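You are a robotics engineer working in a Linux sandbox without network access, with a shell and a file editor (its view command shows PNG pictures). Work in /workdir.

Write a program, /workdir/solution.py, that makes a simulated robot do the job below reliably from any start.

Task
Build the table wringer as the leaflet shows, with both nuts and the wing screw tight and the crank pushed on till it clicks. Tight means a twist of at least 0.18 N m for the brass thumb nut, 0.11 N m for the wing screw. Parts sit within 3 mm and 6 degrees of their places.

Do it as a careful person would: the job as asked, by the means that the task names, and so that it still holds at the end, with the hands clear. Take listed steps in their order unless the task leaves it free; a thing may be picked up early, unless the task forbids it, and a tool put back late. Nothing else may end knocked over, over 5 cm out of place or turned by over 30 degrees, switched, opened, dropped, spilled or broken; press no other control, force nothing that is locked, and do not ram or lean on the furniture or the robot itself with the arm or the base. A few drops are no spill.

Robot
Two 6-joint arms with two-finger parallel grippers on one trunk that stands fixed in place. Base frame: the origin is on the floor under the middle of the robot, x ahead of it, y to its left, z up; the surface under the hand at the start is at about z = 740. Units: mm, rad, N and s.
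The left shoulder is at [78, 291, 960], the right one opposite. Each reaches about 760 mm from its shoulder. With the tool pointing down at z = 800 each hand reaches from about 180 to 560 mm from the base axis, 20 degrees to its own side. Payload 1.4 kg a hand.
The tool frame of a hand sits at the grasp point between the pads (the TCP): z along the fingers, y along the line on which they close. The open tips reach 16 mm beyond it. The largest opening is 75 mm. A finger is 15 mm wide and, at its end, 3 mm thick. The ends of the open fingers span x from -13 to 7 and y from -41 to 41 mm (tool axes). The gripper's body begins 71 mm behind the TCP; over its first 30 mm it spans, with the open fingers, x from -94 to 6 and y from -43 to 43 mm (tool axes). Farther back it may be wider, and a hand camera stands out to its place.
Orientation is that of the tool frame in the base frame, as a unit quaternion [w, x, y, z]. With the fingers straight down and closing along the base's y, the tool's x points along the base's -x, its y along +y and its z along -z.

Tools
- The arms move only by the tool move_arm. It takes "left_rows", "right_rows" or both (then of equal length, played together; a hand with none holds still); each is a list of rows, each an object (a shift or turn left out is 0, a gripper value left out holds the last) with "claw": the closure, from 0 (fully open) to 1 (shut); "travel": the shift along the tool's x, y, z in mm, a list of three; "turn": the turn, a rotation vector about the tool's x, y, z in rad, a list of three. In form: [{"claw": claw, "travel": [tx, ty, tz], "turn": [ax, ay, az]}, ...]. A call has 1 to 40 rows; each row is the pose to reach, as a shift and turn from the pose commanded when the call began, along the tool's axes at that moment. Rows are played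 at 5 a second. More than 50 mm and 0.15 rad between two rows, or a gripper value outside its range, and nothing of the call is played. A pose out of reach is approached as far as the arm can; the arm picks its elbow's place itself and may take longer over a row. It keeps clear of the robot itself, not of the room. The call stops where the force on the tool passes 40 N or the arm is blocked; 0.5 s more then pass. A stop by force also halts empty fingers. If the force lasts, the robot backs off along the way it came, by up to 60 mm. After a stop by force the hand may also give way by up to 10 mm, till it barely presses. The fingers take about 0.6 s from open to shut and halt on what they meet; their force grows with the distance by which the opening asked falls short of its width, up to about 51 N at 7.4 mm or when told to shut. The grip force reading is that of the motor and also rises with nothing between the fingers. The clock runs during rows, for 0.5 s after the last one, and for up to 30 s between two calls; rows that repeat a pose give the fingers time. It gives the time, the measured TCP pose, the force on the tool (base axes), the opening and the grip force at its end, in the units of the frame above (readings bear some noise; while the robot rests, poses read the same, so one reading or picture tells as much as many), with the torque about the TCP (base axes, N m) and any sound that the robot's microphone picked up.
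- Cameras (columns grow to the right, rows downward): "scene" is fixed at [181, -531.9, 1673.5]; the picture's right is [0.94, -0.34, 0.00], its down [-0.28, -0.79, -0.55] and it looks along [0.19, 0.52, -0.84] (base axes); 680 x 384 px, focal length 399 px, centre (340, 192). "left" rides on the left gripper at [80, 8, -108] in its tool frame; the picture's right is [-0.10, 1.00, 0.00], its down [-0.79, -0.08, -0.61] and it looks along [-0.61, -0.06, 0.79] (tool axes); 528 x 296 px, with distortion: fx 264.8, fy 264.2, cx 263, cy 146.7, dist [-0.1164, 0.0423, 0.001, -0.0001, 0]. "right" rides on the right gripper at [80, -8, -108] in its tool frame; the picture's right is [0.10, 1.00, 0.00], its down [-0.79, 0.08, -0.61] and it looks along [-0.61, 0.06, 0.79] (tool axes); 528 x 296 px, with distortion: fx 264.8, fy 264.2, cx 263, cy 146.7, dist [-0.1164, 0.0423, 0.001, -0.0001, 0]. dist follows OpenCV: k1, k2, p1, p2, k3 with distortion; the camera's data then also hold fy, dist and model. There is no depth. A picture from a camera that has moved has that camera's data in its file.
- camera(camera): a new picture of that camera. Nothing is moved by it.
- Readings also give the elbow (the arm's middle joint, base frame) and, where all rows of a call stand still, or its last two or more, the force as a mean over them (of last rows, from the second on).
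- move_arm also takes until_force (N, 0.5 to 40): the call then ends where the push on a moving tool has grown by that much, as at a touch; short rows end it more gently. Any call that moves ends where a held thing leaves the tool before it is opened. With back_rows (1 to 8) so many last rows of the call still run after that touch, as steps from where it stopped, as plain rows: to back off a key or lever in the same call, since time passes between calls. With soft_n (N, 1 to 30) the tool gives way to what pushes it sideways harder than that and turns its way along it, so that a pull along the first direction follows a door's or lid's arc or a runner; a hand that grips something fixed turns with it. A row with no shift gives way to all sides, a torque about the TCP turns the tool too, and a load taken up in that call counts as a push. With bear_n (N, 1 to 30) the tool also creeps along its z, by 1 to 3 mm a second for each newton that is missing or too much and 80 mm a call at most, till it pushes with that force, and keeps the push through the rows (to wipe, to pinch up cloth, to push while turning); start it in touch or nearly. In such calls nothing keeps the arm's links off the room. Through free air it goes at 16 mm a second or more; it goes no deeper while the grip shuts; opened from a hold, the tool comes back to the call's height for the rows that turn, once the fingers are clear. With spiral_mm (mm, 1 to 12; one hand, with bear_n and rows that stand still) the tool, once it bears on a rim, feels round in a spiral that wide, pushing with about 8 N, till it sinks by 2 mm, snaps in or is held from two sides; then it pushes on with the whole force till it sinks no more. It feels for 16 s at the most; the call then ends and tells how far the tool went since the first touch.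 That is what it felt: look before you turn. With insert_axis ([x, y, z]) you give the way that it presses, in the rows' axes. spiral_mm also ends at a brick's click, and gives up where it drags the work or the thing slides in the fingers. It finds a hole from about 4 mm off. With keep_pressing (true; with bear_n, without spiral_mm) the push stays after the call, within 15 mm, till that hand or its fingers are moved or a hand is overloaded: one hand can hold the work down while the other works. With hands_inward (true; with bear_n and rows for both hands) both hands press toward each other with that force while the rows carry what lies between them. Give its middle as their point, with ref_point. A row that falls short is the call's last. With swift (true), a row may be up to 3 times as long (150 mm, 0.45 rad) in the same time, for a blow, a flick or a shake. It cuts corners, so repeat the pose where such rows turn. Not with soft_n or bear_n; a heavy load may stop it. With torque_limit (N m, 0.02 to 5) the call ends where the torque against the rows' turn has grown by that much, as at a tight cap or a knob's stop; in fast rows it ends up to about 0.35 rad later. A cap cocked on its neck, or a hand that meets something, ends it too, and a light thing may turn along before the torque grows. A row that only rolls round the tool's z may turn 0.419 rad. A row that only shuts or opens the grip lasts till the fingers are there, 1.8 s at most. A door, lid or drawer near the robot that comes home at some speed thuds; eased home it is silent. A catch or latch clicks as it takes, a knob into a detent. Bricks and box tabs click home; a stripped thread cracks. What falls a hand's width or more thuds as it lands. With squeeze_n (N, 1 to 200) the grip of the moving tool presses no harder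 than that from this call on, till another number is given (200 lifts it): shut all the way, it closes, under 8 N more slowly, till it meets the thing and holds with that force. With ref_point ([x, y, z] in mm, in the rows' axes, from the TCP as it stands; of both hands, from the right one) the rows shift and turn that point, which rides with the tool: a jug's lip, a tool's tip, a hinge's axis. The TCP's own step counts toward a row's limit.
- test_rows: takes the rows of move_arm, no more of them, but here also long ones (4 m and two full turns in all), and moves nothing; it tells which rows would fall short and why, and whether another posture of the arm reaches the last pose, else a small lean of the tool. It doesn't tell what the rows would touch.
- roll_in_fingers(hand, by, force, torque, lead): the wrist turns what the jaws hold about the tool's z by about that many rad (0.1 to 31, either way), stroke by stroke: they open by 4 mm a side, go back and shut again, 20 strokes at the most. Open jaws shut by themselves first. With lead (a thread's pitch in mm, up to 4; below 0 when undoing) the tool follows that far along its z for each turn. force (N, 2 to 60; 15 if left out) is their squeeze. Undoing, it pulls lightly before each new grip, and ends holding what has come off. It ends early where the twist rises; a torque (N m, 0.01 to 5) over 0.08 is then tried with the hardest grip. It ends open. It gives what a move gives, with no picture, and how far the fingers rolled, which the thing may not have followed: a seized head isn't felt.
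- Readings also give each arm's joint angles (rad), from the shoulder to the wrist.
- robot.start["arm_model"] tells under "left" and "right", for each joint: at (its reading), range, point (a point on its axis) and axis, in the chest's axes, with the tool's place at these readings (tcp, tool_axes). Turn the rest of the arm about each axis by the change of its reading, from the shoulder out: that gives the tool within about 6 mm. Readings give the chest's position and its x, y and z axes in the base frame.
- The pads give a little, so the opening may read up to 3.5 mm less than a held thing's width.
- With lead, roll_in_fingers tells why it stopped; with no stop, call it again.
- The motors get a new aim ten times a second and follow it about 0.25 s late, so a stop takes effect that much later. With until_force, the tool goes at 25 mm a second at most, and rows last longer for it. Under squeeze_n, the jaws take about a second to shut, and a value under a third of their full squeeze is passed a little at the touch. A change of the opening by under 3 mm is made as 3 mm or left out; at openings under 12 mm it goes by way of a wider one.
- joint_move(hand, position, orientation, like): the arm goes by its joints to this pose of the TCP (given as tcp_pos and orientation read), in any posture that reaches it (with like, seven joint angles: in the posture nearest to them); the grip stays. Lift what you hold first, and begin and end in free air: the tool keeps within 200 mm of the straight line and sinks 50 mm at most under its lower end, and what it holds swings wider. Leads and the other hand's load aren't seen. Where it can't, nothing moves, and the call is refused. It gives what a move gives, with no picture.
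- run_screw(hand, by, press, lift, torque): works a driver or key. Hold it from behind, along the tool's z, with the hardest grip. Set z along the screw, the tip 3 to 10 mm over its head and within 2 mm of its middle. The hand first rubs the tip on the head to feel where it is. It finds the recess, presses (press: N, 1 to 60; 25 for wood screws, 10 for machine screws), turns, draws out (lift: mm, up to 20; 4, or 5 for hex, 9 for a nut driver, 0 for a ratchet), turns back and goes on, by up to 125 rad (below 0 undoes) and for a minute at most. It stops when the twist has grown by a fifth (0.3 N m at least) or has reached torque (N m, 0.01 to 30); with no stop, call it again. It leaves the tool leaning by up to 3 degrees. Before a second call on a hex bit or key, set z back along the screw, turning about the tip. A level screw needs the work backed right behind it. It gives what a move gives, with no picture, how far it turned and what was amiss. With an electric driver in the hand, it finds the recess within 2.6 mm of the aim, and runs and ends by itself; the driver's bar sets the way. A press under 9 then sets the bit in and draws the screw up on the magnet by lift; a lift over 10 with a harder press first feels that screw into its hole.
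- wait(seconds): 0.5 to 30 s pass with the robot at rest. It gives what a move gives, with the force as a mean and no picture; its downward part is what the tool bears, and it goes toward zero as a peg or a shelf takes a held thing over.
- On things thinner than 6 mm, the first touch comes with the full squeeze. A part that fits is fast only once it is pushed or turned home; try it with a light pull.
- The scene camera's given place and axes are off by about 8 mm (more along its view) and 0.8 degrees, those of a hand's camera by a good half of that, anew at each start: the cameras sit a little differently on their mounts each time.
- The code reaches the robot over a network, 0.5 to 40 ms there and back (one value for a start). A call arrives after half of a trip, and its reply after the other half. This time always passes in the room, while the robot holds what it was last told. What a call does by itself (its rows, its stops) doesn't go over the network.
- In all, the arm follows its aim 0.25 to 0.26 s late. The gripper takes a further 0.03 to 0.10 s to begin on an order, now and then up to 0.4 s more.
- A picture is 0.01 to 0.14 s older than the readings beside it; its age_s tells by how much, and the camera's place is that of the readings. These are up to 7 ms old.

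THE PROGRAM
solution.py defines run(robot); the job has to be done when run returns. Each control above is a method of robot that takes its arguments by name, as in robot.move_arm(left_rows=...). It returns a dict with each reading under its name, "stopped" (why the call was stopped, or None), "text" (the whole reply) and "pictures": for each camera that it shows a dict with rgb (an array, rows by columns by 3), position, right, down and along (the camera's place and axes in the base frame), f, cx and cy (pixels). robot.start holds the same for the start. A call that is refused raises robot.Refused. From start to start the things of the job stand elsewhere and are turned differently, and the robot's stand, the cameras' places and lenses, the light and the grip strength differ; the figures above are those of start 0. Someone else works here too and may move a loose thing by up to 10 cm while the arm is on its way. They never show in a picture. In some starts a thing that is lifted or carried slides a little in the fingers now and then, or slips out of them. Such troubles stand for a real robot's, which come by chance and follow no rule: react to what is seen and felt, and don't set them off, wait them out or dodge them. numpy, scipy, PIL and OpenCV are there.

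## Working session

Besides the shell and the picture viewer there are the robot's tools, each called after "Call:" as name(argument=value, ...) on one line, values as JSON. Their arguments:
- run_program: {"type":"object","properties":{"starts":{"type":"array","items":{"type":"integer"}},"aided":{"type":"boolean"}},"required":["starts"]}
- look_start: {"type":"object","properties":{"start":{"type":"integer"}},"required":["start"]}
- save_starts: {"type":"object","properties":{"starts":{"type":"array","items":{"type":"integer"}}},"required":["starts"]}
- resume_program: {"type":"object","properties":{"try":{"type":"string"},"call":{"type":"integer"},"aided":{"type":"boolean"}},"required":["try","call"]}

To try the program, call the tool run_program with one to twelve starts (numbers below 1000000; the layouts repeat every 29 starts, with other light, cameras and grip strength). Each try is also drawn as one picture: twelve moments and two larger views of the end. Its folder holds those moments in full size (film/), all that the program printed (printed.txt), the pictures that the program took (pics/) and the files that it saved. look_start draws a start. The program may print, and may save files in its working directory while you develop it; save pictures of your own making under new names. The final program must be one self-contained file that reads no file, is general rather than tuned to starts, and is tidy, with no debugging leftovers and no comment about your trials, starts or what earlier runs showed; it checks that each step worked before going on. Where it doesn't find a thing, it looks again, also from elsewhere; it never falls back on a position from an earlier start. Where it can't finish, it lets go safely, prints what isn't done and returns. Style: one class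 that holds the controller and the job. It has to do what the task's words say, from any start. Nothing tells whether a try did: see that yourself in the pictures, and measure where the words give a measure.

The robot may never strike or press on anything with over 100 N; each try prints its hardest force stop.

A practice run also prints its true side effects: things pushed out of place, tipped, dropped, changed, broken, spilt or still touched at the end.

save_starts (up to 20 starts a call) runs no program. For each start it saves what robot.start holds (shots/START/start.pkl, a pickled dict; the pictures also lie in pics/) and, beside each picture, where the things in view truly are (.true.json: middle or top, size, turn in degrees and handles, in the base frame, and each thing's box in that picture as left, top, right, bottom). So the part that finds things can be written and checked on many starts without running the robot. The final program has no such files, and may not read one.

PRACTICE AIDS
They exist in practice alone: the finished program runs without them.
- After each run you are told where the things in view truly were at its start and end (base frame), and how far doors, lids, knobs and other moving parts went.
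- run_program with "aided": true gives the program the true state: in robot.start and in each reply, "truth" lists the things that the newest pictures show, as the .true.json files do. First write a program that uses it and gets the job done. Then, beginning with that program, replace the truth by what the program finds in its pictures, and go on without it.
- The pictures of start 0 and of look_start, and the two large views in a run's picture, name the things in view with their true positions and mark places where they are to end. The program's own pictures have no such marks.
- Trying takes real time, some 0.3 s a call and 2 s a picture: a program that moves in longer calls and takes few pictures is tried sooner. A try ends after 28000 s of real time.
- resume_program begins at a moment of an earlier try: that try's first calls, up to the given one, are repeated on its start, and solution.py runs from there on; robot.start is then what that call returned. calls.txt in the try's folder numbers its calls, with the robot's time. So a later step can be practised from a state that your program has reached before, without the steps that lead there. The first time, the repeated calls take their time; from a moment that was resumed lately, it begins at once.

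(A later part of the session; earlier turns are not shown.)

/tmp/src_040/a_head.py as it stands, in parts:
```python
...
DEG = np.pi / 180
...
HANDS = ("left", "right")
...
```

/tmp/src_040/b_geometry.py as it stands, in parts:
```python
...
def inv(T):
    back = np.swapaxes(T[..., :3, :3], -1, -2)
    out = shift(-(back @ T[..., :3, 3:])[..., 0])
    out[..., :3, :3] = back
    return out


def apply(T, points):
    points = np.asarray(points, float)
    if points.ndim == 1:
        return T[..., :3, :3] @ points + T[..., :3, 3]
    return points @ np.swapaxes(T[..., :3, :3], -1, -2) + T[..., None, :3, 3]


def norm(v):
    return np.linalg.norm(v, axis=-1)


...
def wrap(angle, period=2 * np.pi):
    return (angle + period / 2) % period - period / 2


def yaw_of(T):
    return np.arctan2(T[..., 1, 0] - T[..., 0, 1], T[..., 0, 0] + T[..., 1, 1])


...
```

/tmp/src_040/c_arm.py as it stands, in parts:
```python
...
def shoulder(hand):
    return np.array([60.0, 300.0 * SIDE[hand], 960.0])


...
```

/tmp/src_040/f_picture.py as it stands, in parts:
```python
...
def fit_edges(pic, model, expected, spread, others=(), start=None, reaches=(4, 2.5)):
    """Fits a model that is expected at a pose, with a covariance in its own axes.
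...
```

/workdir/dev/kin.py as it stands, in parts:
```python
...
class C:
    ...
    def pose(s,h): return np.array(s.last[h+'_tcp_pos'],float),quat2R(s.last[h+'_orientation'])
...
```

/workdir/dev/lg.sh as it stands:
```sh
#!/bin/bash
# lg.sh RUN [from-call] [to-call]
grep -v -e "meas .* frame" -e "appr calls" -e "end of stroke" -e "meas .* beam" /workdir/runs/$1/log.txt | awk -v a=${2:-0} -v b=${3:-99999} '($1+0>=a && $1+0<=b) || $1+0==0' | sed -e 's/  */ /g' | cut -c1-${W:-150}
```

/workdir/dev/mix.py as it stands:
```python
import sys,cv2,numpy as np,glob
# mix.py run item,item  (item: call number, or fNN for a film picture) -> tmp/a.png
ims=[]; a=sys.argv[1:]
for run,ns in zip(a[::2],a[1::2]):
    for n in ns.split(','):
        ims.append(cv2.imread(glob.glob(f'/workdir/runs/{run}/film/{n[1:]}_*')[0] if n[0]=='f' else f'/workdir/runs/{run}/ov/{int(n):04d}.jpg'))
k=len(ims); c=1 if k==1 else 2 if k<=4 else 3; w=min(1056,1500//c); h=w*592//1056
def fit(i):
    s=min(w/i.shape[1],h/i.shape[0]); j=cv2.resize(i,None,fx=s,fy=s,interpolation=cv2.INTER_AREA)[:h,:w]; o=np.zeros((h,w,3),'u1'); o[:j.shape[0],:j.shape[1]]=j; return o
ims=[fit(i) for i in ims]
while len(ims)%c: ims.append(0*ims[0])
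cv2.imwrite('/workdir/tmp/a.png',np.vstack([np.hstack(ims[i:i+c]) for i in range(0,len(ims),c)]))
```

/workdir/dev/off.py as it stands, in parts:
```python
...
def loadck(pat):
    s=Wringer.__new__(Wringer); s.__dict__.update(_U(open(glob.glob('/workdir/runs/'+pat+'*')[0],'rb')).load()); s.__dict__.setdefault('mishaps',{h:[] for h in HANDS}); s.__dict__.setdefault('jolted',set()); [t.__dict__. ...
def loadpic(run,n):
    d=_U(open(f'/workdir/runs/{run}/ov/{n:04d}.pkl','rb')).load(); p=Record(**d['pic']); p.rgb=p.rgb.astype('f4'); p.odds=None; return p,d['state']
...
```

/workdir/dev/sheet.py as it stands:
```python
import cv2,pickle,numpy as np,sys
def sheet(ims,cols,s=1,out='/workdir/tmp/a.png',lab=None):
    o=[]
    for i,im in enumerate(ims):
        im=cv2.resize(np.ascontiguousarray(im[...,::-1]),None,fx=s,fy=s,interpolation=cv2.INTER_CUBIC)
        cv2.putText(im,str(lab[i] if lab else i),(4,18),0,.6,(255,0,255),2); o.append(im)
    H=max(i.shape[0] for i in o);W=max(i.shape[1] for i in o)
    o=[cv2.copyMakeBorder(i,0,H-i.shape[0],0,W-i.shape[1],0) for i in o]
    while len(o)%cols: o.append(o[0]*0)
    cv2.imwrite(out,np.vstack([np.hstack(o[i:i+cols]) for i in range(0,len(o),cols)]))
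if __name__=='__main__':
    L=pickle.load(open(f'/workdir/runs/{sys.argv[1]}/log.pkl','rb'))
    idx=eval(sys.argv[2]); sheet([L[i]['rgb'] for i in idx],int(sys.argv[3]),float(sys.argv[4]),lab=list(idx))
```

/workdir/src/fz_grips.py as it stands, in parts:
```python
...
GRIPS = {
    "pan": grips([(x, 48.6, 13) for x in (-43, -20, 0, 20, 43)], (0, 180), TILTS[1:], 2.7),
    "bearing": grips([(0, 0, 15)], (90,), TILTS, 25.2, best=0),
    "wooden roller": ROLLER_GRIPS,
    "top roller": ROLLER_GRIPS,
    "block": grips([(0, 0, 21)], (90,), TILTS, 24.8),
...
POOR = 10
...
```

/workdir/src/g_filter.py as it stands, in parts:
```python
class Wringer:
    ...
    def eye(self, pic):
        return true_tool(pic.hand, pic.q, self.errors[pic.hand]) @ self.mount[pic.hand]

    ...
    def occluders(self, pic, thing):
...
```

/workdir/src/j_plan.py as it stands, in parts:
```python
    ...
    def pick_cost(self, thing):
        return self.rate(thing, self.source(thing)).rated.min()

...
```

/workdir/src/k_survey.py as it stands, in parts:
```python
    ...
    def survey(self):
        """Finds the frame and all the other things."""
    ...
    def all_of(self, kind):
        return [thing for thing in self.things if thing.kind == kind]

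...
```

View /workdir/tmp/a.png

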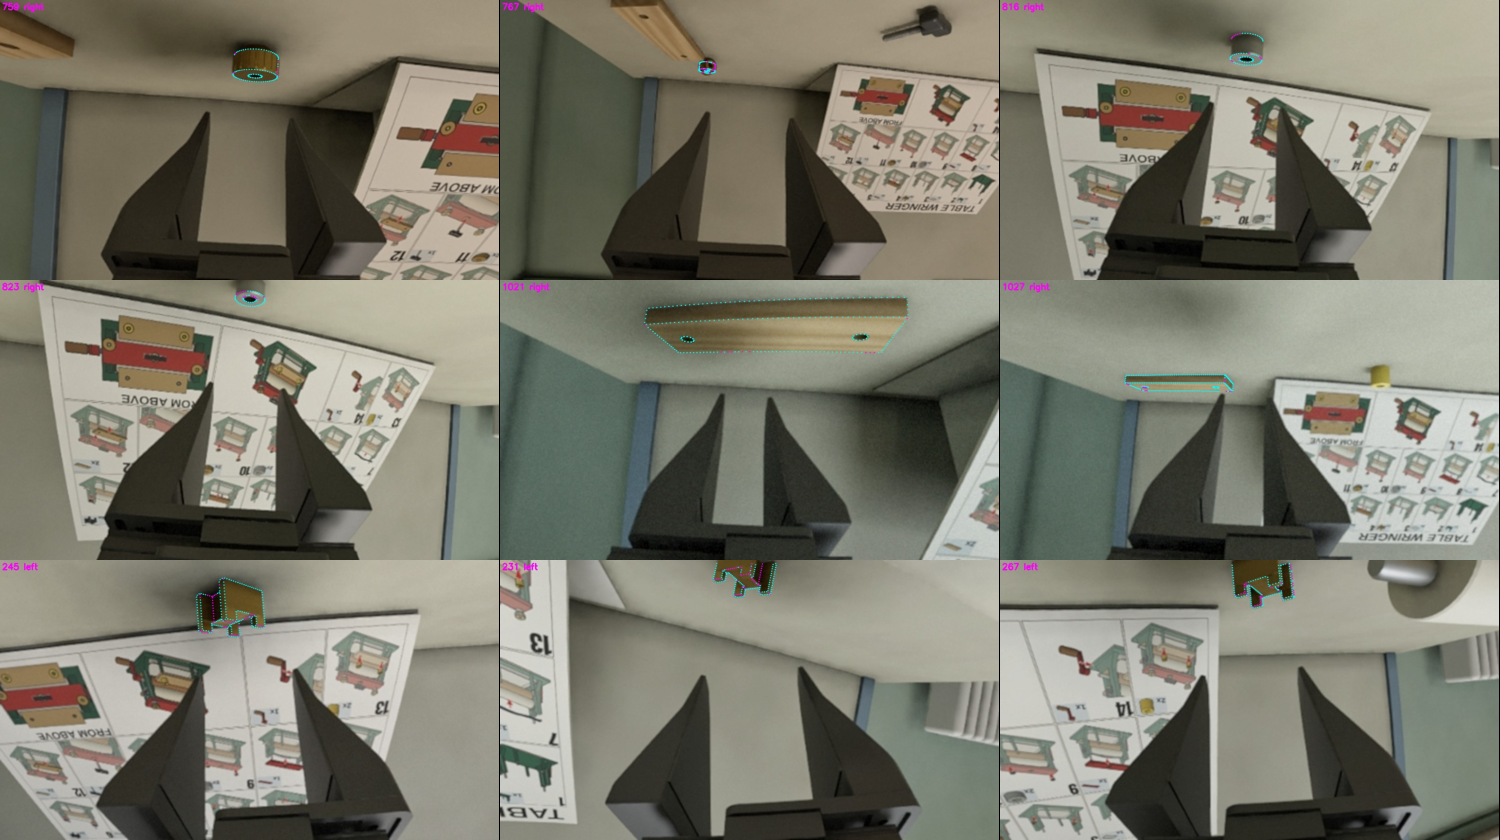

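```bash
cd /workdir && export OMP_NUM_THREADS=1 && cat > tmp/t.py <<'EOF'
exec(open('/workdir/dev/off.py').read())
import re
L={}
for f in sorted(glob.glob('/workdir/runs/0[234]*/ck*survey.pkl')):
    r=f.split('/')[3]; n=int(r.split('start')[1])
    if int(r[:3])>=23: L[n%29]=r
for k in range(29):
    if k not in L: print(k,'none'); continue
    s=loadck(L[k]+'/ck*survey'); o=[]
    for t in s.things:
        if t.kind not in GRIPS: continue
        m=apply(t.pose,t.model.middle); d=[norm(m[:2]-shoulder(h)[:2]) for h in HANDS]; h=HANDS[np.argmin(d)]
        if min(d)>560:
            c=s.pick_cost(t)
            if c>POOR or min(d)>640:
                rel=wrap(yaw_of(t.pose)-np.arctan2(*(m-shoulder(h))[1::-1]),np.pi)/DEG
                o.append(f"{t.kind}({m[0]:.0f},{m[1]:.0f}) d{min(d):.0f} rel{rel:.0f} c{c:.0f}")
    print(k,L[k],*o,sep='; ')
EOF
python3 tmp/t.py
```

```text
0; 025_start58
1; 038_start88; screw(580,-539) d572 rel13 cinf
2; 025_start60
3; 040_start119; guide(711,-325) d652 rel2 c0
4; 041_start149; board(699,-505) d671 rel30 c1; nut(767,-350) d709 rel4 cinf; bearing(745,234) d689 rel43 cinf
5; 040_start121; guide(696,-113) d663 rel-16 c1; block(544,7) d565 rel86 cinf
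6; 040_start122
7; 040_start123
8; 040_start124; board(575,-24) d584 rel73 c13; screw(710,-112) d676 rel29 cinf
9; 038_start96; screw(659,-135) d622 rel-18 cinf
10; 041_start155
11; 041_start156; board(709,-427) d661 rel-72 cinf
12; 041_start157; board(719,-419) d670 rel35 cinf; guide(638,-586) d645 rel26 c0; collar(718,-138) d678 rel-14 cinf
13; 041_start158; collar(681,-75) d660 rel-20 c1
14; 041_start159; guide(720,-257) d661 rel-4 c1; block(660,-169) d614 rel-23 cinf; bearing(608,71) d594 rel81 cinf
15; 041_start160; board(665,-111) d633 rel-45 c12
16; 041_start161
17; 040_start133; board(689,-112) d656 rel-13 c0; screw(661,-207) d608 rel-19 cinf
18; 036_start76
19; 036_start77
20; 036_start78
21; 036_start79
22; 036_start80; board(618,-257) d560 rel-89 cinf; nut(648,46) d640 rel23 c1; screw(609,-474) d576 rel-20 cinf; bearing(674,121) d639 rel-35 cinf
23; 036_start81; block(673,77) d652 rel81 c2; bearing(652,249) d594 rel-14 cinf
24; 038_start111
25; 040_start112; block(570,-40) d572 rel79 cinf
26; 040_start113; nut(690,-159) d645 rel-13 c0
27; 040_start114; block(702,-276) d642 rel63 c1
28; 041_start144; bearing(701,75) d679 rel-23 cinf; block(793,-260) d734 rel76 cinf
```

```bash
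cd /workdir && export OMP_NUM_THREADS=1 && cat > tmp/t.py <<'EOF'
exec(open('/workdir/dev/off.py').read())
for r in ('041_start156','041_start157'):
    s=loadck(r+'/ck*survey'); h=s.all_of('holder')[0]; print(r,h.pose[:3,3],yaw_of(h.pose)/DEG,'screw',s.all_of('screw')[0].pose[:3,3])
    o=[]
    for f in sorted(glob.glob(f'/workdir/runs/{r}/ov/*.pkl')):
        n=int(f[-8:-4]); p,st=loadpic(r,n)
        H=[t for t in st['things'] if t.kind=='holder']
        if not H or n>1100: continue
        s.things=st['things']; s.errors=st['errors']; s.load=dict.fromkeys(HANDS)
        T=inv(s.eye(p))@H[0].pose
        if T[2,3]<30 or T[2,3]>520: continue
        fit=fit_edges(p,H[0].model,T,np.diag([9]*3+[1e-3]*3),s.occluders(p,H[0]),reaches=(6,3,2.5))
        if fit.count>25: o.append(f'{n}:{fit.share:.2f}')
    print(*o)
EOF
python3 tmp/t.py; W=160 dev/lg.sh 041_start157 0 330 | grep -v -E "meas|load|creep|shut|Traceback|File|\^|~" | head -60
```

```text
041_start156 [ 396.41 -378.55  740.  ] 0.21988089679952702 screw [ 574.41 -369.78  747.8 ]
101:0.93 106:0.93 262:0.96 267:0.96 278:0.99 400:0.98 405:0.96 452:0.91 457:0.94 459:0.95 463:0.99 476:0.97 490:0.97 494:0.95 507:0.99 540:0.98 546:0.95 595:0.97 600:0.95 636:0.97 791:0.98 822:0.97 863:0.98 866:0.97 882:0.97 912:0.97 943:0.97 978:0.96 984:0.96 986:0.26 991:0.78 1000:0.23
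041_start157 [ 510.54 -426.02  740.  ] 0.5509362066445718 screw [ 535.88 -574.19  747.8 ]
87:1.00 92:0.88 104:0.95 106:0.33 113:1.00 116:0.37 123:0.23 125:0.17 130:0.18 149:0.09 155:0.10 157:0.05 162:0.06 165:0.30 174:0.01 179:0.03 194:0.07 197:0.04 202:0.07 209:0.21 212:0.14 229:0.03 237:0.00 242:0.08 257:0.20 380:0.18 442:0.18 448:0.26 461:0.30 501:0.18 505:0.13 530:0.19 544:0.13 602:0.29 632:0.00 635:0.00 637:0.04 665:0.19 671:0.33 796:0.08 800:0.05 812:0.03
58 118s CK survey cpu 62 rss 411
58 118s walks 1108 (10.6, [(1, -40), (1, 35), (-1, 20), (1, -40)], ['beam', 'spring', 'board', 'nut', 'block', 'block'], array([ 403., -152.]), -122)
58 118s PLAN pan left cost 2.7 tilt 30 lean 0 at [ 0. 48.6 13. ] [402.6 398.3 740. ] -> [550. 0. 740.] cpu 0.3
58 118s PLAN pan right cost 6.4 tilt 45 lean 0 at [-43. 48.6 13. ] [550. 0. 740.] -> [ 402.5 -151.8 770. ] cpu 0.3
58 118s PLAN wooden roller left cost 3.7 tilt 20 lean 0 at [-18.3 0. -4.7] [567.2 229.3 770. ] -> [ 402.5 -151.8 820. ] cpu 0.9
58 118s PLAN top roller left cost 4.8 tilt 0 lean 0 at [0. 0. 3.] [645. 203.6 770. ] -> [ 402.5 -151.8 864. ] cpu 0.5
58 118s next_walk cpu 30
58 118s PLAN spring left cost 2.2 tilt 30 lean 0 at [ 1.5 0. 16.4] [467.1 -77.4 740. ] -> [520. 420. 740.] cpu 0.0
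75 177s PLAN beam left cost 2.2 tilt 10 lean 0 at [-19.7 0. 10. ] [394.3 -16.2 740. ] -> [475. 135. 740.] cpu 0.1
92 206s TUG board right [ 575.5 -316.3 740. ] z [ 0. 0. -100.] y [-96. -30. 0.] reach 0.223
104 234s tugged to [ 583.6 -369.6 740. ]
104 234s TUG board right [ 583.6 -369.6 740. ] z [ 26. 1. -97.] y [ -4. 100. 0.] reach 0.203
113 249s tugged to [ 581.8 -382.6 740. ]
113 249s PLAN board right cost 4.6 tilt 45 lean 0 at [39.6 0. 10.9] [ 581.8 -382.6 740. ] -> [ 430. -600. 740.] cpu 0.2
122 263s > move_arm | right hand out of reach, approached as far as the arm can: row 4 (row 4: the arm can't take that pose from this posture; short by 11.0 mm 
124 270s ARRIVAL right [-9.2 2.8 -6.7]
130 276s PLAN block right cost 2.0 tilt 20 lean 0 at [ 0. 0. 21.] [ 410.4 -176.5 740. ] -> [370. 90. 740.] cpu 0.0
146 296s PLAN block right cost 2.0 tilt 10 lean 0 at [ 0. 0. 21.] [ 388.7 -259.2 740. ] -> [ 430. -420. 740.] cpu 0.0
158 314s > move_arm | stops so far: 1, the hardest at 42 N stopped in row 4 (right hand): the force on the tool passed its limit at 42 N (the readings are from 
159 317s > move_arm | stops so far: 2, the hardest at 46 N stopped in row 8 (right hand): the force on the tool passed its limit at 46 N (the readings are from 
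162 320s PLAN nut right cost 2.0 tilt 10 lean 0 at [ 0.3 0. 11. ] [ 454.1 -237.6 740. ] -> [ 520. -360. 740.] cpu 0.1
179 341s SWING 1 -40 right 15 [100. -22.2 167.4] [-107.3 107.3 33.8]
194 365s frame [482.4 -81.4] -136 miss [-2.7 -4.8 0. ] [0. 0. 0.7]
194 365s CK swing cpu 111 rss 455
194 365s walks 4 (4.1, [(1, 40), (1, -40)], [], array([ 449., -149.]), -136)
194 365s PLAN pan left cost 3.9 tilt 45 lean 0 at [ 0. 48.6 13. ] [403.3 398.6 740. ] -> [625. 0. 740.] cpu 1.5
194 365s PLAN pan right cost 4.7 tilt 45 lean 0 at [ 0. 48.6 13. ] [625. 0. 740.] -> [ 595. -225. 740.] cpu 1.5
194 365s PLAN pan right cost 3.4 tilt 38 lean 0 at [-20. 48.6 13. ] [ 595. -225. 740.] -> [ 438.1 -153.7 762. ] cpu 1.5
194 365s PLAN wooden roller left cost 4.0 tilt 20 lean 0 at [-1.7 0. -4.7] [567.2 229.3 770. ] -> [ 438.1 -153.7 820. ] cpu 1.4
194 365s PLAN top roller left cost 6.0 tilt 0 lean 0 at [0. 0. 3.] [645. 203.6 770. ] -> [ 438.1 -153.7 864. ] cpu 0.8
194 365s next_walk cpu 18
194 365s PLAN nut right cost 2.0 tilt 10 lean 0 at [ 0.3 0. 11. ] [ 476.6 -314.7 740. ] -> [ 370. -390. 740.] cpu 0.0
209 400s SWING 1 45 right 15 [100. -22.2 167.4] [-107.3 107.3 33.8]
226 430s frame [ 537.8 -166.3] -89 miss [ 8.5 -15. 0. ] [0. 0. 2.4]
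226 430s CK swing cpu 130 rss 461
226 430s walks 3 (2.9, [(1, -45)], ['nut'], array([ 434., -171.]), -134)
226 430s PLAN pan left cost 3.5 tilt 45 lean 0 at [ 0. 48.6 13. ] [403.2 398.5 740. ] -> [610. 0. 740.] cpu 1.3
226 430s PLAN pan right cost 4.2 tilt 38 lean 0 at [-20. 48.6 13. ] [610. 0. 740.] -> [ 595. -300. 740.] cpu 1.3
226 430s PLAN pan right cost 3.4 tilt 20 lean 0 at [ 0. 48.6 13. ] [ 595. -300. 740.] -> [ 433.7 -171.3 762. ] cpu 1.3
226 430s PLAN wooden roller left cost 5.2 tilt 20 lean 0 at [-18.3 0. -4.7] [567.2 229.3 770. ] -> [ 433.7 -171.3 820. ] cpu 1.1
226 430s PLAN top roller left cost 6.6 tilt 0 lean 0 at [0. 0. 3.] [645. 203.6 770. ] -> [ 433.7 -171.3 864. ] cpu 0.6
226 430s next_walk cpu 8
226 430s PLAN nut right cost 2.0 tilt 10 lean 0 at [ 0.3 0. 11. ] [ 371.7 -390.3 740. ] -> [ 460. -360. 740.] cpu 0.1
242 458s SWING 1 -45 right 15 [100. -22.2 167.4] [-107.3 107.3 33.8]
257 483s frame [ 432.4 -165.3] -133 miss [-3.5 -5. 0. ] [0. 0. 0.2]
257 483s CK swing cpu 139 rss 461
257 483s PLAN pan left cost 4.4 tilt 45 lean 0 at [ 0. 48.6 13. ] [403.1 398.5 740. ] -> [610. 0. 740.] cpu 1.3
257 483s PLAN pan right cost 5.6 tilt 45 lean 0 at [-20. 48.6 13. ] [610. 0. 740.] -> [ 595. -210. 740.] cpu 1.3
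257 483s PLAN pan right cost 3.4 tilt 38 lean 0 at [-20. 48.6 13. ] [ 595. -210. 740.] -> [ 432.4 -165.3 762. ] cpu 1.3
257 483s PLAN wooden roller left cost 4.8 tilt 20 lean 0 at [-18.3 0. -4.7] [567.2 229.3 770. ] -> [ 432.4 -165.3 820. ] cpu 1.0
257 483s PLAN top roller left cost 6.1 tilt 0 lean 0 at [0. 0. 3.] [645. 203.6 770. ] -> [ 432.4 -165.3 864. ] cpu 0.6
257 483s next_walk cpu 7
257 483s CK placed cpu 146 rss 461
257 483s INSTALL pan [ 0. 0. 14.]
257 483s PLAN pan left cost 4.4 tilt 45 lean 0 at [ 0. 48.6 13. ] [403.1 398.5 740. ] -> [610. 0. 740.] cpu 1.3
257 483s PLAN pan right cost 5.6 tilt 45 lean 0 at [-20. 48.6 13. ] [610. 0. 740.] -> [ 595. -210. 740.] cpu 1.3
257 483s PLAN pan right cost 6.7 tilt 30 lean 0 at [20. 48.6 13. ] [ 595. -210. 740.] -> [ 432.4 -165.3 779. ] cpu 1.3
274 522s PLAN pan right cost 4.1 tilt 45 lean 0 at [-20. 48.6 13. ] [610. 0. 740.] -> [ 595. -210. 740.] cpu 1.1
274 522s PLAN pan right cost 6.7 tilt 30 lean 0 at [20. 48.6 13. ] [ 595. -210. 740.] -> [ 432.4 -165.3 779. ] cpu 1.1
284 544s route cpu 1.4 rows 20
```

```bash
cd /workdir && W=230 dev/lg.sh 041_start157 113 163 | grep -v -E "Traceback|File|\^|~|^ |Setback" ; W=200 dev/lg.sh 041_start156 972 1002 | grep -v -E "Traceback|File|\^|~|^ |Setback"; python3 dev/mix.py 041_start157 113,116,123,155,157,162 041_start156 984,986,991
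```

```text
113 249s meas 113 board share 1.00 n 247 sur 1 [-0.1 -0.2 -0.7] [0. 0. 0.]
113 249s tugged to [ 581.8 -382.6 740. ]
113 249s PLAN board right cost 4.6 tilt 45 lean 0 at [39.6 0. 10.9] [ 581.8 -382.6 740. ] -> [ 430. -600. 740.] cpu 0.2
116 256s meas 116 board share 0.08 n 90 sur 2 BAD [-1.9 -0.6 1.5] [-0.1 0.1 -0. ]
116 256s meas 116 board share 1.00 n 87 sur 8 [ 5. -7.1 -1.6] [ 0.1 -0.3 0. ]
121 262s shut 49.0 [7.2, 0.0, -0.4]
122 263s > move_arm | right hand out of reach, approached as far as the arm can: row 4 (row 4: the arm can't take that pose from this posture; short by 11.0 mm and 0.0 rad)
123 263s load 123 board share 0.85 n 109 w 49.0 [-1.3 0. 3.4] [0.7 0.4 0.3]
124 270s ARRIVAL right [-9.2 2.8 -6.7]
125 270s load 125 board share 0.80 n 108 w 49.0 [ 0. -0. 0.] [-0. -0.3 0.1]
130 276s meas 130 board share 0.88 n 93 sur 1 [ 0.8 -3.2 0.6] [-0.1 0.1 0.2]
130 276s PLAN block right cost 2.0 tilt 20 lean 0 at [ 0. 0. 21.] [ 410.4 -176.5 740. ] -> [370. 90. 740.] cpu 0.0
132 280s meas 132 block share 0.79 n 129 sur 2 [-2.2 -1.7 0.6] [-0.1 0.1 -0.3]
137 286s shut 24.4 [-5.2, -1.1, 2.8]
139 288s load 139 block share 0.96 n 118 w 24.4 [-0. 0. 0.3] [-0.3 0.2 0.4]
141 290s load 141 block share 0.98 n 118 w 24.4 [0. 0. 0.2] [-0.3 0. 0.3]
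146 296s meas 146 block share 0.82 n 139 sur 2 [-1. -0.8 1.9] [ 0.2 -0.1 0.9]
146 296s PLAN block right cost 2.0 tilt 10 lean 0 at [ 0. 0. 21.] [ 388.7 -259.2 740. ] -> [ 430. -420. 740.] cpu 0.0
149 302s meas 149 block share 0.96 n 122 sur 1 [-0.4 -1.6 0.6] [-0.1 -0. -0.5]
153 307s shut 24.4 [1.8, 1.1, 2.6]
155 309s load 155 block share 0.98 n 112 w 24.4 [-0.2 0. -0.1] [ 0.2 -1.5 -0. ]
157 312s load 157 block share 0.98 n 114 w 24.4 [-0.8 0. -0. ] [ 0.2 0.7 -0.1]
158 314s > move_arm | stops so far: 1, the hardest at 42 N stopped in row 4 (right hand): the force on the tool passed its limit at 42 N (the readings are from after the stop); the commanded pose is now the measured one
159 317s > move_arm | stops so far: 2, the hardest at 46 N stopped in row 8 (right hand): the force on the tool passed its limit at 46 N (the readings are from after the stop); the commanded pose is now the measured one
162 320s meas 162 block share 0.18 n 101 sur 2 BAD [ 1. -4.3 0.3] [-0.1 -0. -0.5]
162 320s PLAN nut right cost 2.0 tilt 10 lean 0 at [ 0.3 0. 11. ] [ 454.1 -237.6 740. ] -> [ 520. -360. 740.] cpu 0.1

973 1700s CK screw cpu 152 rss 533
973 1700s INSTALL board [ 0. 57.6 88. ]
973 1700s PLAN board right cost 3.1 tilt 10 lean 0 at [-40.1 0. 11. ] [ 461.2 -268.8 740. ] -> [ 396.1 -366.6 777.5] cpu 0.7
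973 1700s PLAN board right cost 5.6 tilt 15 lean -25 at [-13.2 -2.9 -0.1] [ 396.1 -366.6 777.5] -> [331.2 86.8 828. ] cpu 0.7
974 1706s ARRIVAL left [-10.7 -5.5 -0.9]
978 1713s meas 978 board share 0.96 n 191 sur 3 [ 1.8 0.3 -1.3] [ 0.2 -0. 0.3]
982 1718s shut 49.1 [6.2, -0.4, 3.1]
984 1720s load 984 board share 0.98 n 161 w 49.1 [-1.7 0. 0.4] [ 0.2 -0. 0.5]
986 1725s load 986 board share 0.98 n 161 w 49.1 [-1.7 0.1 0.6] [ 0.3 -0.1 0.4]
991 1731s meas 991 board share 1.00 n 193 sur 0 [-0. 0.1 0.3] [-0. -0.1 0.2]
991 1731s PLAN board right cost 5.1 tilt 15 lean -25 at [-13.2 -2.9 -0.1] [ 395.7 -366.4 777.5] -> [331.2 86.8 828. ] cpu 0.3
994 1734s meas 994 board share 0.93 n 202 sur 0 [ 0. 0.6 -0.3] [0. 0. 0.]
998 1740s shut 49.0 [-0.2, 0.2, 3.4]
1000 1742s load 1000 board share 0.94 n 175 w 49.0 [-0.2 0.3 -0.1] [-0.1 0. -0.5]
1000 1742s route cpu 2.2 rows 24
1002 1751s load 1002 board share 0.81 n 178 w 48.3 [-0.8 0.3 -1. ] [-1.7 0.3 0.3]
```

View /workdir/tmp/a.png

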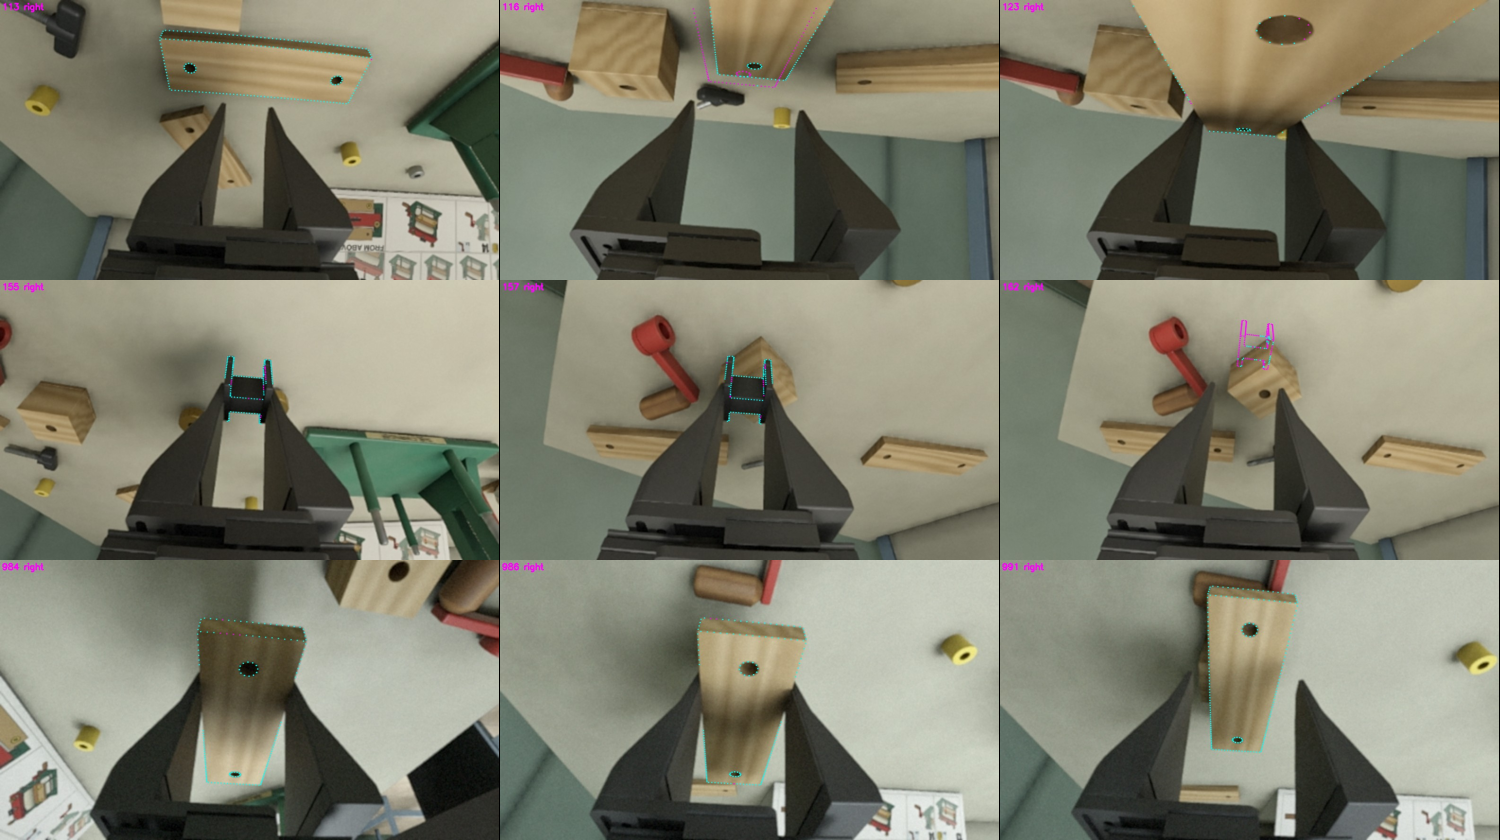

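```bash
cd /workdir && ls runs/041_start156/film | tr '\n' ' '; python3 dev/mix.py 041_start156 994,1000,1002,1018,f09,f10,f11,f08,1021 2>&1 | tail -1
```

```text
00_0s.png 01_51s.png 02_169s.png 03_273s.png 04_430s.png 05_664s.png 06_926s.png 07_1208s.png 08_1487s.png 09_1834s.png 10_2258s.png 11_2733s.png 
```

View /workdir/tmp/a.png

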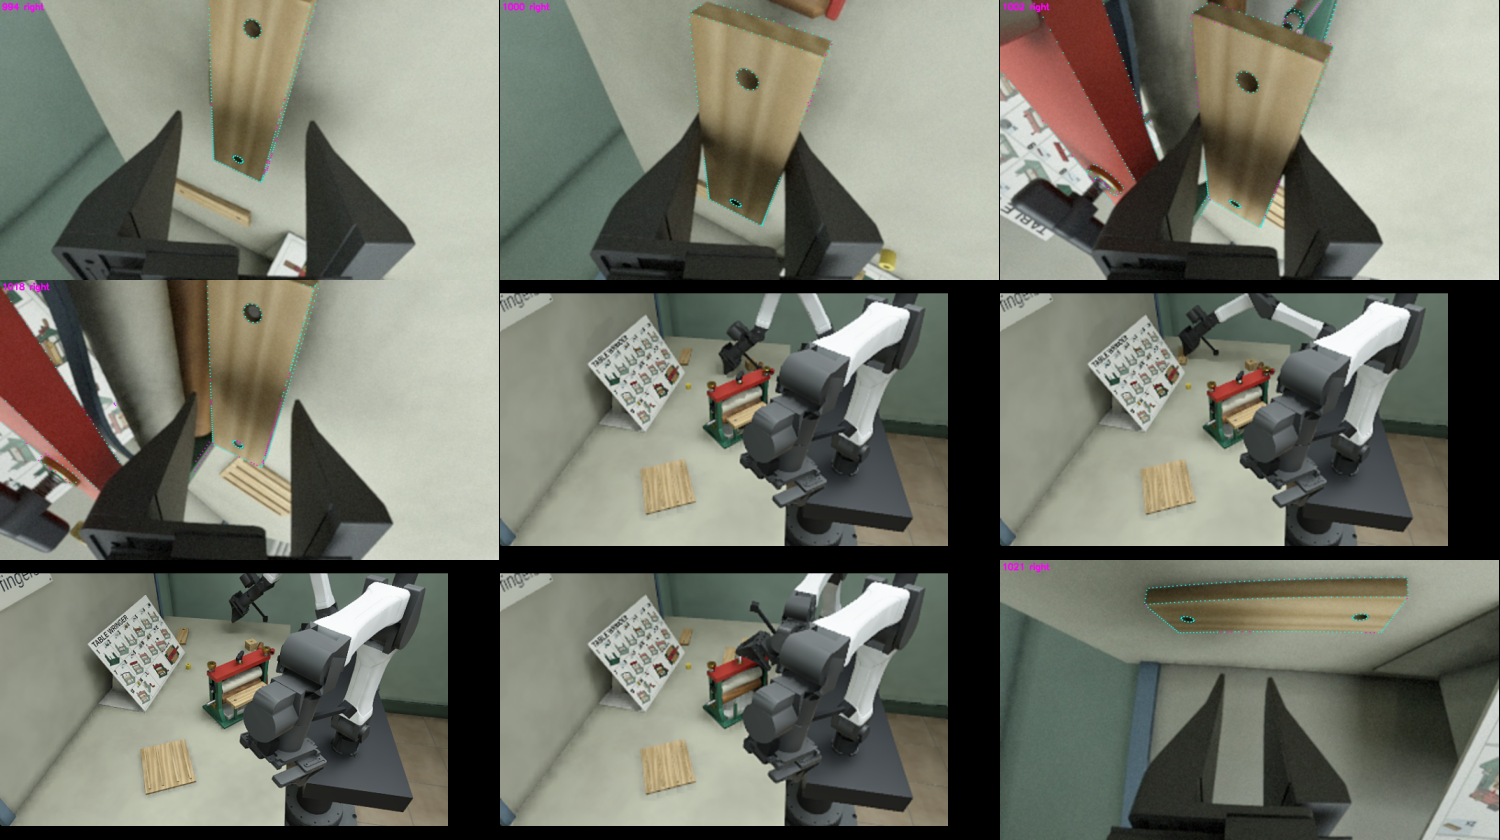

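```bash
cd /workdir && grep -A9 "^812 .*TUG" runs/041_start157/log.txt | sed -e 's/  */ /g' | cut -c1-200; grep -A8 "^241 .*TUG" runs/041_start144/log.txt | sed -e 's/  */ /g' | cut -c1-200; awk '$1>=219 && $1<=290' runs/041_start149/log.txt | grep -v "meas .* frame" | sed -e 's/  */ /g' | cut -c1-220; grep -A6 "^756 .*TUG" runs/041_start149/log.txt | sed -e 's/  */ /g' | cut -c1-200;  grep "appr" runs/041_start156/log.txt | awk '$1>1018' | head -5; ls runs/041_start144/film
```

```text
812 1370s TUG collar right [ 717. -139.3 740. ] z [ 73. 20. -66.] y [-26. 97. 0.] reach 0.05
816 1379s meas 816 collar share 0.88 n 61 sur 2 [1.9 2.3 0.6] [ 0. -0.1 -0.2]
819 1383s appr calls 2 miss [-1.1 1.2 0.1] F [-6.2, -1.0, 3.7]
820 1384s shut 0.0 [-6.5, -1.7, 3.1]
823 1387s meas 823 collar share 0.76 n 48 sur 0 [ 0.8 0.3 -0.4] [-0. 0. 0.]
823 1387s tugged to [ 730. -134.6 740. ]
823 1387s SETBACK the collar is out of reach
823 1387s RECOVER
825 1393s meas 825 frame share 0.60 n 131 sur 0 BAD [ 0.3 -0.2 -0.1] [-0.1 -0. -0.1]
825 1393s meas 825 frame share 0.69 n 131 sur 1 [-1.5 2. -0.8] [ 0.2 0.3 -0.1]
241 438s TUG bearing left [700.4 75.6 740. ] z [ 79. 4. -62.] y [ -5. 100. 0.] reach 0.093
245 453s meas 245 bearing share 0.83 n 190 sur 1 [-0.8 -0.2 -0.9] [ 0. -0.1 -1.6]
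250 459s SETBACK the left hand does not get to where it was sent
250 459s INSTALL bearing [-100. 0. 58.]
250 459s TUG bearing left [701.2 75.2 740. ] z [ 79. 1. -62.] y [ -2. 100. 0.] reach 0.097
250 459s SETBACK there is no room to move the bearing
250 459s INSTALL bearing [-100. 0. 58.]
250 459s TUG bearing left [701.2 75.2 740. ] z [ 79. 1. -62.] y [ -2. 100. 0.] reach 0.097
250 459s SETBACK there is no room to move the bearing
219 383s GAUGE 219 bearing [-0.5 0.2 -1. ] True 0.92/26 0.84/26 0.83/27 0.72/29 0.60/37 [-0.1 0.4 0.2]
219 383s CK bearing cpu 108 rss 396
219 383s INSTALL bearing [-100. 0. 58.]
219 383s TUG bearing left [744.7 233.1 740. ] z [ 77. 14. -62.] y [-37. 89. -26.] reach 0.116
223 397s meas 223 bearing share 0.77 n 170 sur 1 [ 0.3 -0.2 -2. ] [ 0.1 0.1 -1.2]
226 400s appr calls 2 miss [0.4 0.4 0.7] F [-14.4, 2.0, 3.8]
227 402s shut 24.9 [-13.9, 2.1, 2.9]
231 407s meas 231 bearing share 0.84 n 126 sur 0 [-0.1 0.2 -0.5] [ 0. 0. -0.]
231 407s tugged to [739.2 260.5 740. ]
231 407s TUG bearing left [739.2 260.5 740. ] z [ 73. 29. -62.] y [-37. 93. 0.] reach 0.052
233 409s meas 233 bearing share 0.07 n 178 sur 0 BAD [ 0.3 0.7 -0.2] [0. 0. 0.3]
233 409s meas 233 bearing share 0.16 n 185 sur 5 BAD [-1.8 -7.2 1.1] [-0.1 -0. 3.8]
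233 409s SETBACK the bearing is not where it was
233 409s RECOVER
237 416s meas 237 bearing share 0.82 n 124 sur 1 [ 1.1 -0.9 -1.4] [0.1 0.1 0.3]
237 416s INSTALL bearing [-100. 0. 58.]
237 416s TUG bearing left [737.9 258.2 740. ] z [ 73. 30. -62.] y [-38. 93. 0.] reach 0.041
240 421s meas 240 bearing share 0.36 n 88 sur 0 BAD [-0.1 -1.1 0.4] [-0.1 -0. -1.7]
240 421s meas 240 bearing share 0.37 n 88 sur 0 BAD [ 0.5 -1.6 0.3] [-0. -0. -1.7]
240 421s SETBACK the bearing is not where it was
240 421s RECOVER
244 428s meas 244 bearing share 0.91 n 122 sur 0 [ 0.1 -0. -0.1] [0. 0. 0.1]
244 428s INSTALL bearing [-100. 0. 58.]
244 428s TUG bearing left [737.6 261.7 740. ] z [ 73. 29. -62.] y [-37. 93. 0.] reach 0.065
247 434s meas 247 bearing share 0.51 n 79 sur 3 BAD [-3. -2.8 0. ] [-0. 0. -1.2]
247 434s meas 247 bearing share 0.50 n 80 sur 1 BAD [-2.4 -3.4 -0.2] [ 0. 0. -1.1]
247 434s SETBACK the bearing is not where it was
247 434s RECOVER
249 438s meas 249 bearing share 0.96 n 68 sur 0 [ 0.5 -0.1 -0.6] [ 0. 0. -0.3]
249 438s INSTALL bearing [-100. 0. 58.]
249 438s TUG bearing left [737.1 260.8 740. ] z [ 73. 29. -62.] y [-37. 93. 0.] reach 0.065
252 444s meas 252 bearing share 0.37 n 60 sur 2 BAD [-2.9 -2.1 0.3] [-0.1 -0. 0.8]
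252 444s meas 252 bearing share 0.37 n 60 sur 1 BAD [-2.5 -2.5 0.1] [-0. -0. 1.6]
252 444s SETBACK the bearing is not where it was
252 444s RECOVER
255 451s meas 255 bearing share 0.93 n 111 sur 0 [ 0. -0. -0.1] [ 0. 0. -0.]
255 451s INSTALL bearing [-100. 0. 58.]
255 451s TUG bearing left [739.1 256.7 740. ] z [ 73. 29. -62.] y [-37. 93. 0.] reach 0.034
259 460s meas 259 bearing share 0.54 n 118 sur 1 BAD [2. 1.1 0.3] [-0. -0. -0.6]
259 460s meas 259 bearing share 0.55 n 119 sur 1 [2.7 0.6 0.1] [ 0. -0. -0.5]
262 464s appr calls 2 miss [0.3 0.8 0.8] F [-1.9, 0.3, 3.4]
263 465s shut 24.9 [-11.6, 1.4, 1.0]
267 476s meas 267 bearing share 0.82 n 144 sur 0 [-0.2 0.2 0.8] [-0.1 -0. 0.2]
267 476s tugged to [682.7 165.4 740. ]
267 476s TUG bearing left [682.7 165.4 740. ] z [ 68. 19. -71.] y [-26. 96. 0.] reach 0.131
269 479s meas 269 bearing share 0.89 n 195 sur 2 [-0.2 -0.4 -1.5] [ 0.1 0.1 -0.8]
272 482s appr calls 2 miss [ 0.4 0.5 -0.8] F [-13.5, 4.1, 3.2]
273 484s shut 35.8 [-4.1, 0.2, 2.9]
277 493s meas 277 bearing share 0.90 n 159 sur 1 [-0.4 0.3 0.8] [-0.1 -0. -0.1]
277 493s tugged to [662.7 143.3 740. ]
277 493s TUG bearing left [662.7 143.3 740. ] z [ 64. -2. -77.] y [ 4. 100. 0.] reach 0.191
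280 496s meas 280 bearing share 0.90 n 179 sur 2 [ 1. 2.3 -1.1] [0.1 0.1 0.5]
282 499s appr calls 1 miss [-0.7 -0.3 0.7] F [-1.2, 0.2, 3.5]
283 500s shut 36.4 [4.0, -1.7, 3.0]
288 514s meas 288 bearing share 0.90 n 154 sur 0 [-0.4 0.8 -0.4] [ 0. 0. -0.]
288 514s tugged to [431.5 209. 740. ]
288 514s PLAN bearing left cost 8.3 tilt 30 lean 0 at [ 0. 0. 15.] [431.5 209. 740. ] -> [481.9 79.1 868. ] cpu 0.2
290 518s meas 290 bearing share 0.94 n 144 sur 1 [ 0.1 0.5 -0.7] [ 0.1 0.1 -0.2]
756 1234s TUG nut right [ 765.7 -349.9 740. ] z [ 79. 0. -62.] y [ -0. 100. 0.] reach 0.022
759 1242s meas 759 nut share 0.93 n 78 sur 1 [-0.1 2. -1.2] [0. 0.1 0. ]
762 1245s appr calls 2 miss [ 0.9 1. -1. ] F [5.2, -1.1, -0.7]
763 1246s shut 25.8 [0.7, 0.3, 0.9]
764 1255s > move_arm | stopped in row 38 (right hand): the held thing left the tool; the commanded pose is now the measured one
767 1258s meas 767 nut share 0.66 n 30 sur 0 BAD [-0.7 0.4 -0. ] [ 0. 0. -0.]
767 1258s tugged to [ 811.4 -472.7 740. ]
1023 1777s   appr calls 1 miss [ 1.1  0.8 -0.2] F [0.0, -0.9, 2.9]
1031 1794s   appr calls 1 miss [-1.4  0.5 -0.7] F [-13.2, 2.3, 4.2]
1039 1810s   appr calls 1 miss [-0.9  0.4 -0.6] F [-7.5, 1.9, 4.3]
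1048 1827s   appr calls 2 miss [-1.  -0.6 -0.7] F [-14.4, 3.1, 3.7]
1057 1845s   appr calls 2 miss [ 0.2  0.  -0.6] F [-14.2, 2.4, 2.8]
00_0s.png
01_19s.png
02_37s.png
03_89s.png
04_121s.png
05_150s.png
06_167s.png
07_213s.png
08_278s.png
09_332s.png
10_391s.png
11_459s.png
```

```bash
cd /workdir && for r in 155 160 161 157; do grep -B3 "not where it was" runs/041_start$r/log.txt | grep -v "meas .* frame" | sed -e 's/  */ /g' | cut -c1-140; done; python3 dev/mix.py 041_start149 233,240,247,252,259 041_start144 245,f11,f10
```

```text
231 421s PLAN bearing left cost 4.0 tilt 0 lean 0 at [ 0. 0. 15.] [190. 597.9 740. ] -> [278.2 86.3 838. ] cpu 0.0
235 430s meas 235 bearing share 0.00 n 123 sur 0 BAD [-0. 0. -0.] [0. 0. 0.]
235 430s meas 235 bearing share 0.00 n 118 sur 0 BAD [-0.6 0. -0. ] [0. 0. 0.4]
235 430s SETBACK the bearing is not where it was
225 359s PLAN bearing left cost 5.8 tilt 0 lean 0 at [ 0. 0. 15.] [400. -60. 740.] -> [365.5 74.7 838. ] cpu 0.3
228 367s meas 228 bearing share 0.00 n 84 sur 0 BAD [-0. -0. 0.] [-0. 0. -0.1]
228 367s meas 228 bearing share 0.00 n 83 sur 0 BAD [ 0. -0.1 0. ] [-0. 0. -0.4]
228 367s SETBACK the bearing is not where it was
187 319s PLAN bearing left cost 8.4 tilt 30 lean 0 at [ 0. 0. 15.] [389.8 382. 740. ] -> [445.6 238.2 868. ] cpu 0.2
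190 326s meas 190 bearing share 0.02 n 141 sur 0 BAD [-0.1 -0.2 0. ] [-0. 0. -0.1]
190 326s meas 190 bearing share 0.02 n 141 sur 0 BAD [-0.1 -0.5 0. ] [-0. -0. -0.3]
190 326s SETBACK the bearing is not where it was
632 1087s PLAN block left cost 13.0 tilt 45 lean 0 at [ 0. 0. 21.] [430. 0. 740.] -> [502.5 -97.7 881.5] cpu 0.3
635 1092s meas 635 block share 0.11 n 111 sur 3 BAD [-6.2 0.7 -0.2] [ 0. 0. -0.1]
635 1092s meas 635 block share 0.16 n 117 sur 2 BAD [ 0.6 -5.9 0.2] [-0. -0. -0.9]
635 1092s SETBACK the block is not where it was
--
732 1252s PLAN beam right cost 3.1 tilt 10 lean 0 at [-19.7 0. 10. ] [370. 60. 740.] -> [ 433. -169.5 916. ] cpu 0.2
736 1262s meas 736 beam share 0.25 n 197 sur 16 BAD [-3. 13.9 -0. ] [ 0. -0. -0.4]
736 1262s meas 736 beam share 0.17 n 197 sur 2 BAD [-2.6 4.1 0.3] [-0. 0.1 -2.3]
736 1262s SETBACK the beam is not where it was
```

View /workdir/tmp/a.png

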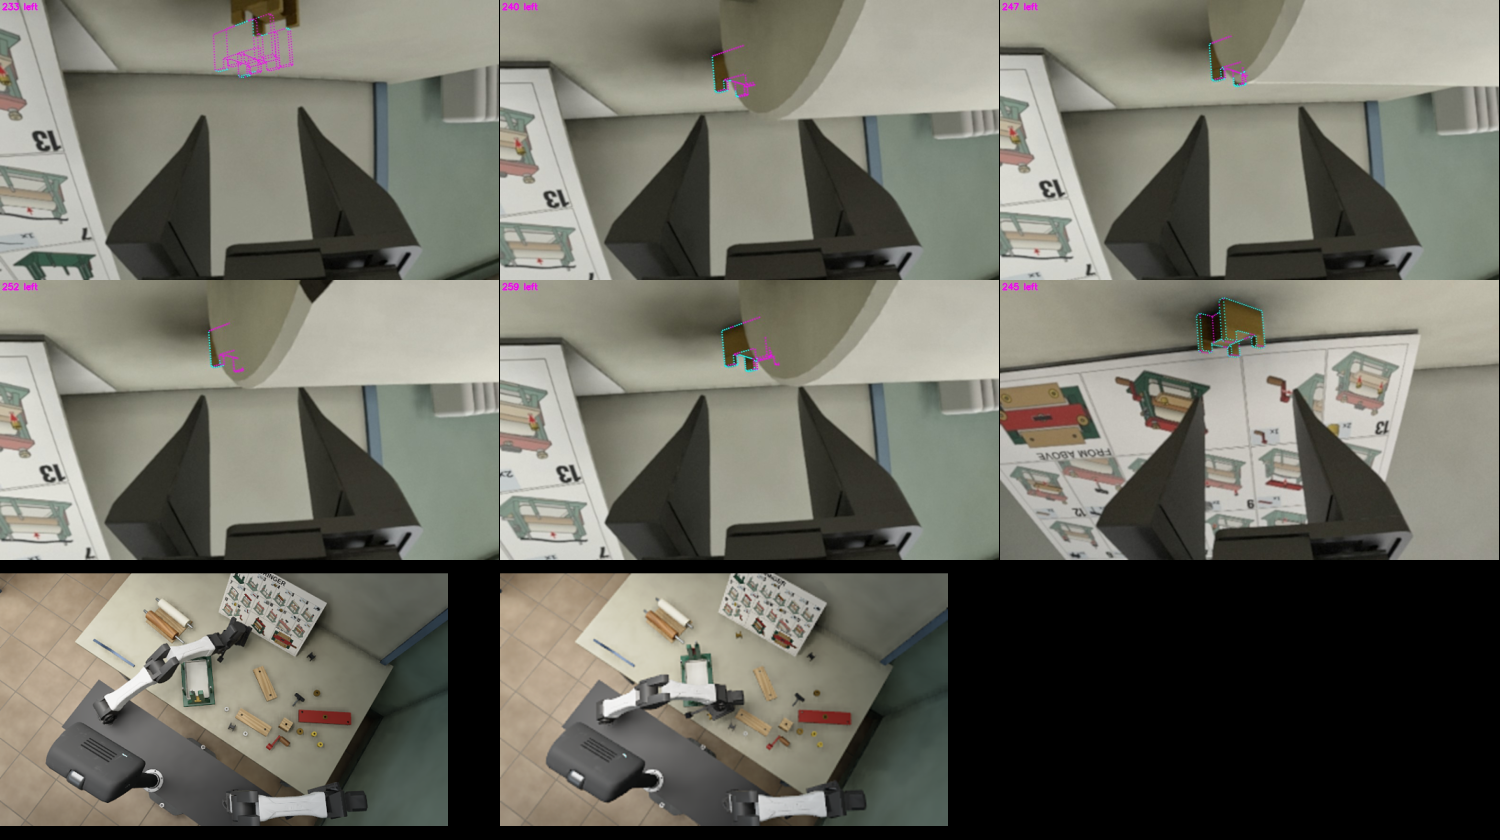

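```bash
cd /workdir; python3 - <<'EOF'
import cv2,glob,numpy as np
a=cv2.imread(glob.glob('/workdir/runs/041_start156/film/11_*')[0]); print(a.shape)
b=cv2.imread(glob.glob('/workdir/runs/041_start156/film/08_*')[0]); c=cv2.imread('/workdir/start0/pics/000_scene.png'); d=cv2.imread(glob.glob('/workdir/runs/041_start144/film/10_*')[0])
f=cv2.imread('/workdir/runs/041_start144/film.png'); print(f.shape)
def z(i,x,y,w=110,h=80): return cv2.resize((255*(i[y:y+h,x:x+w]/255.)**.6).astype('u1'),(550,400),interpolation=cv2.INTER_CUBIC)
s=a.shape[1]/448
cv2.imwrite('/workdir/tmp/a.png',np.vstack([np.hstack([z(a,int(220*s),int(0*s),int(110*s),int(80*s)),z(b,int(220*s),int(15*s),int(110*s),int(80*s))]),np.hstack([z(d,int(160*s),int(90*s),int(110*s),int(80*s)),z(a,int(260*s),int(150*s),int(110*s),int(80*s))])]))
EOF
```

```text
(400, 640, 3)
(1000, 1280, 3)
```

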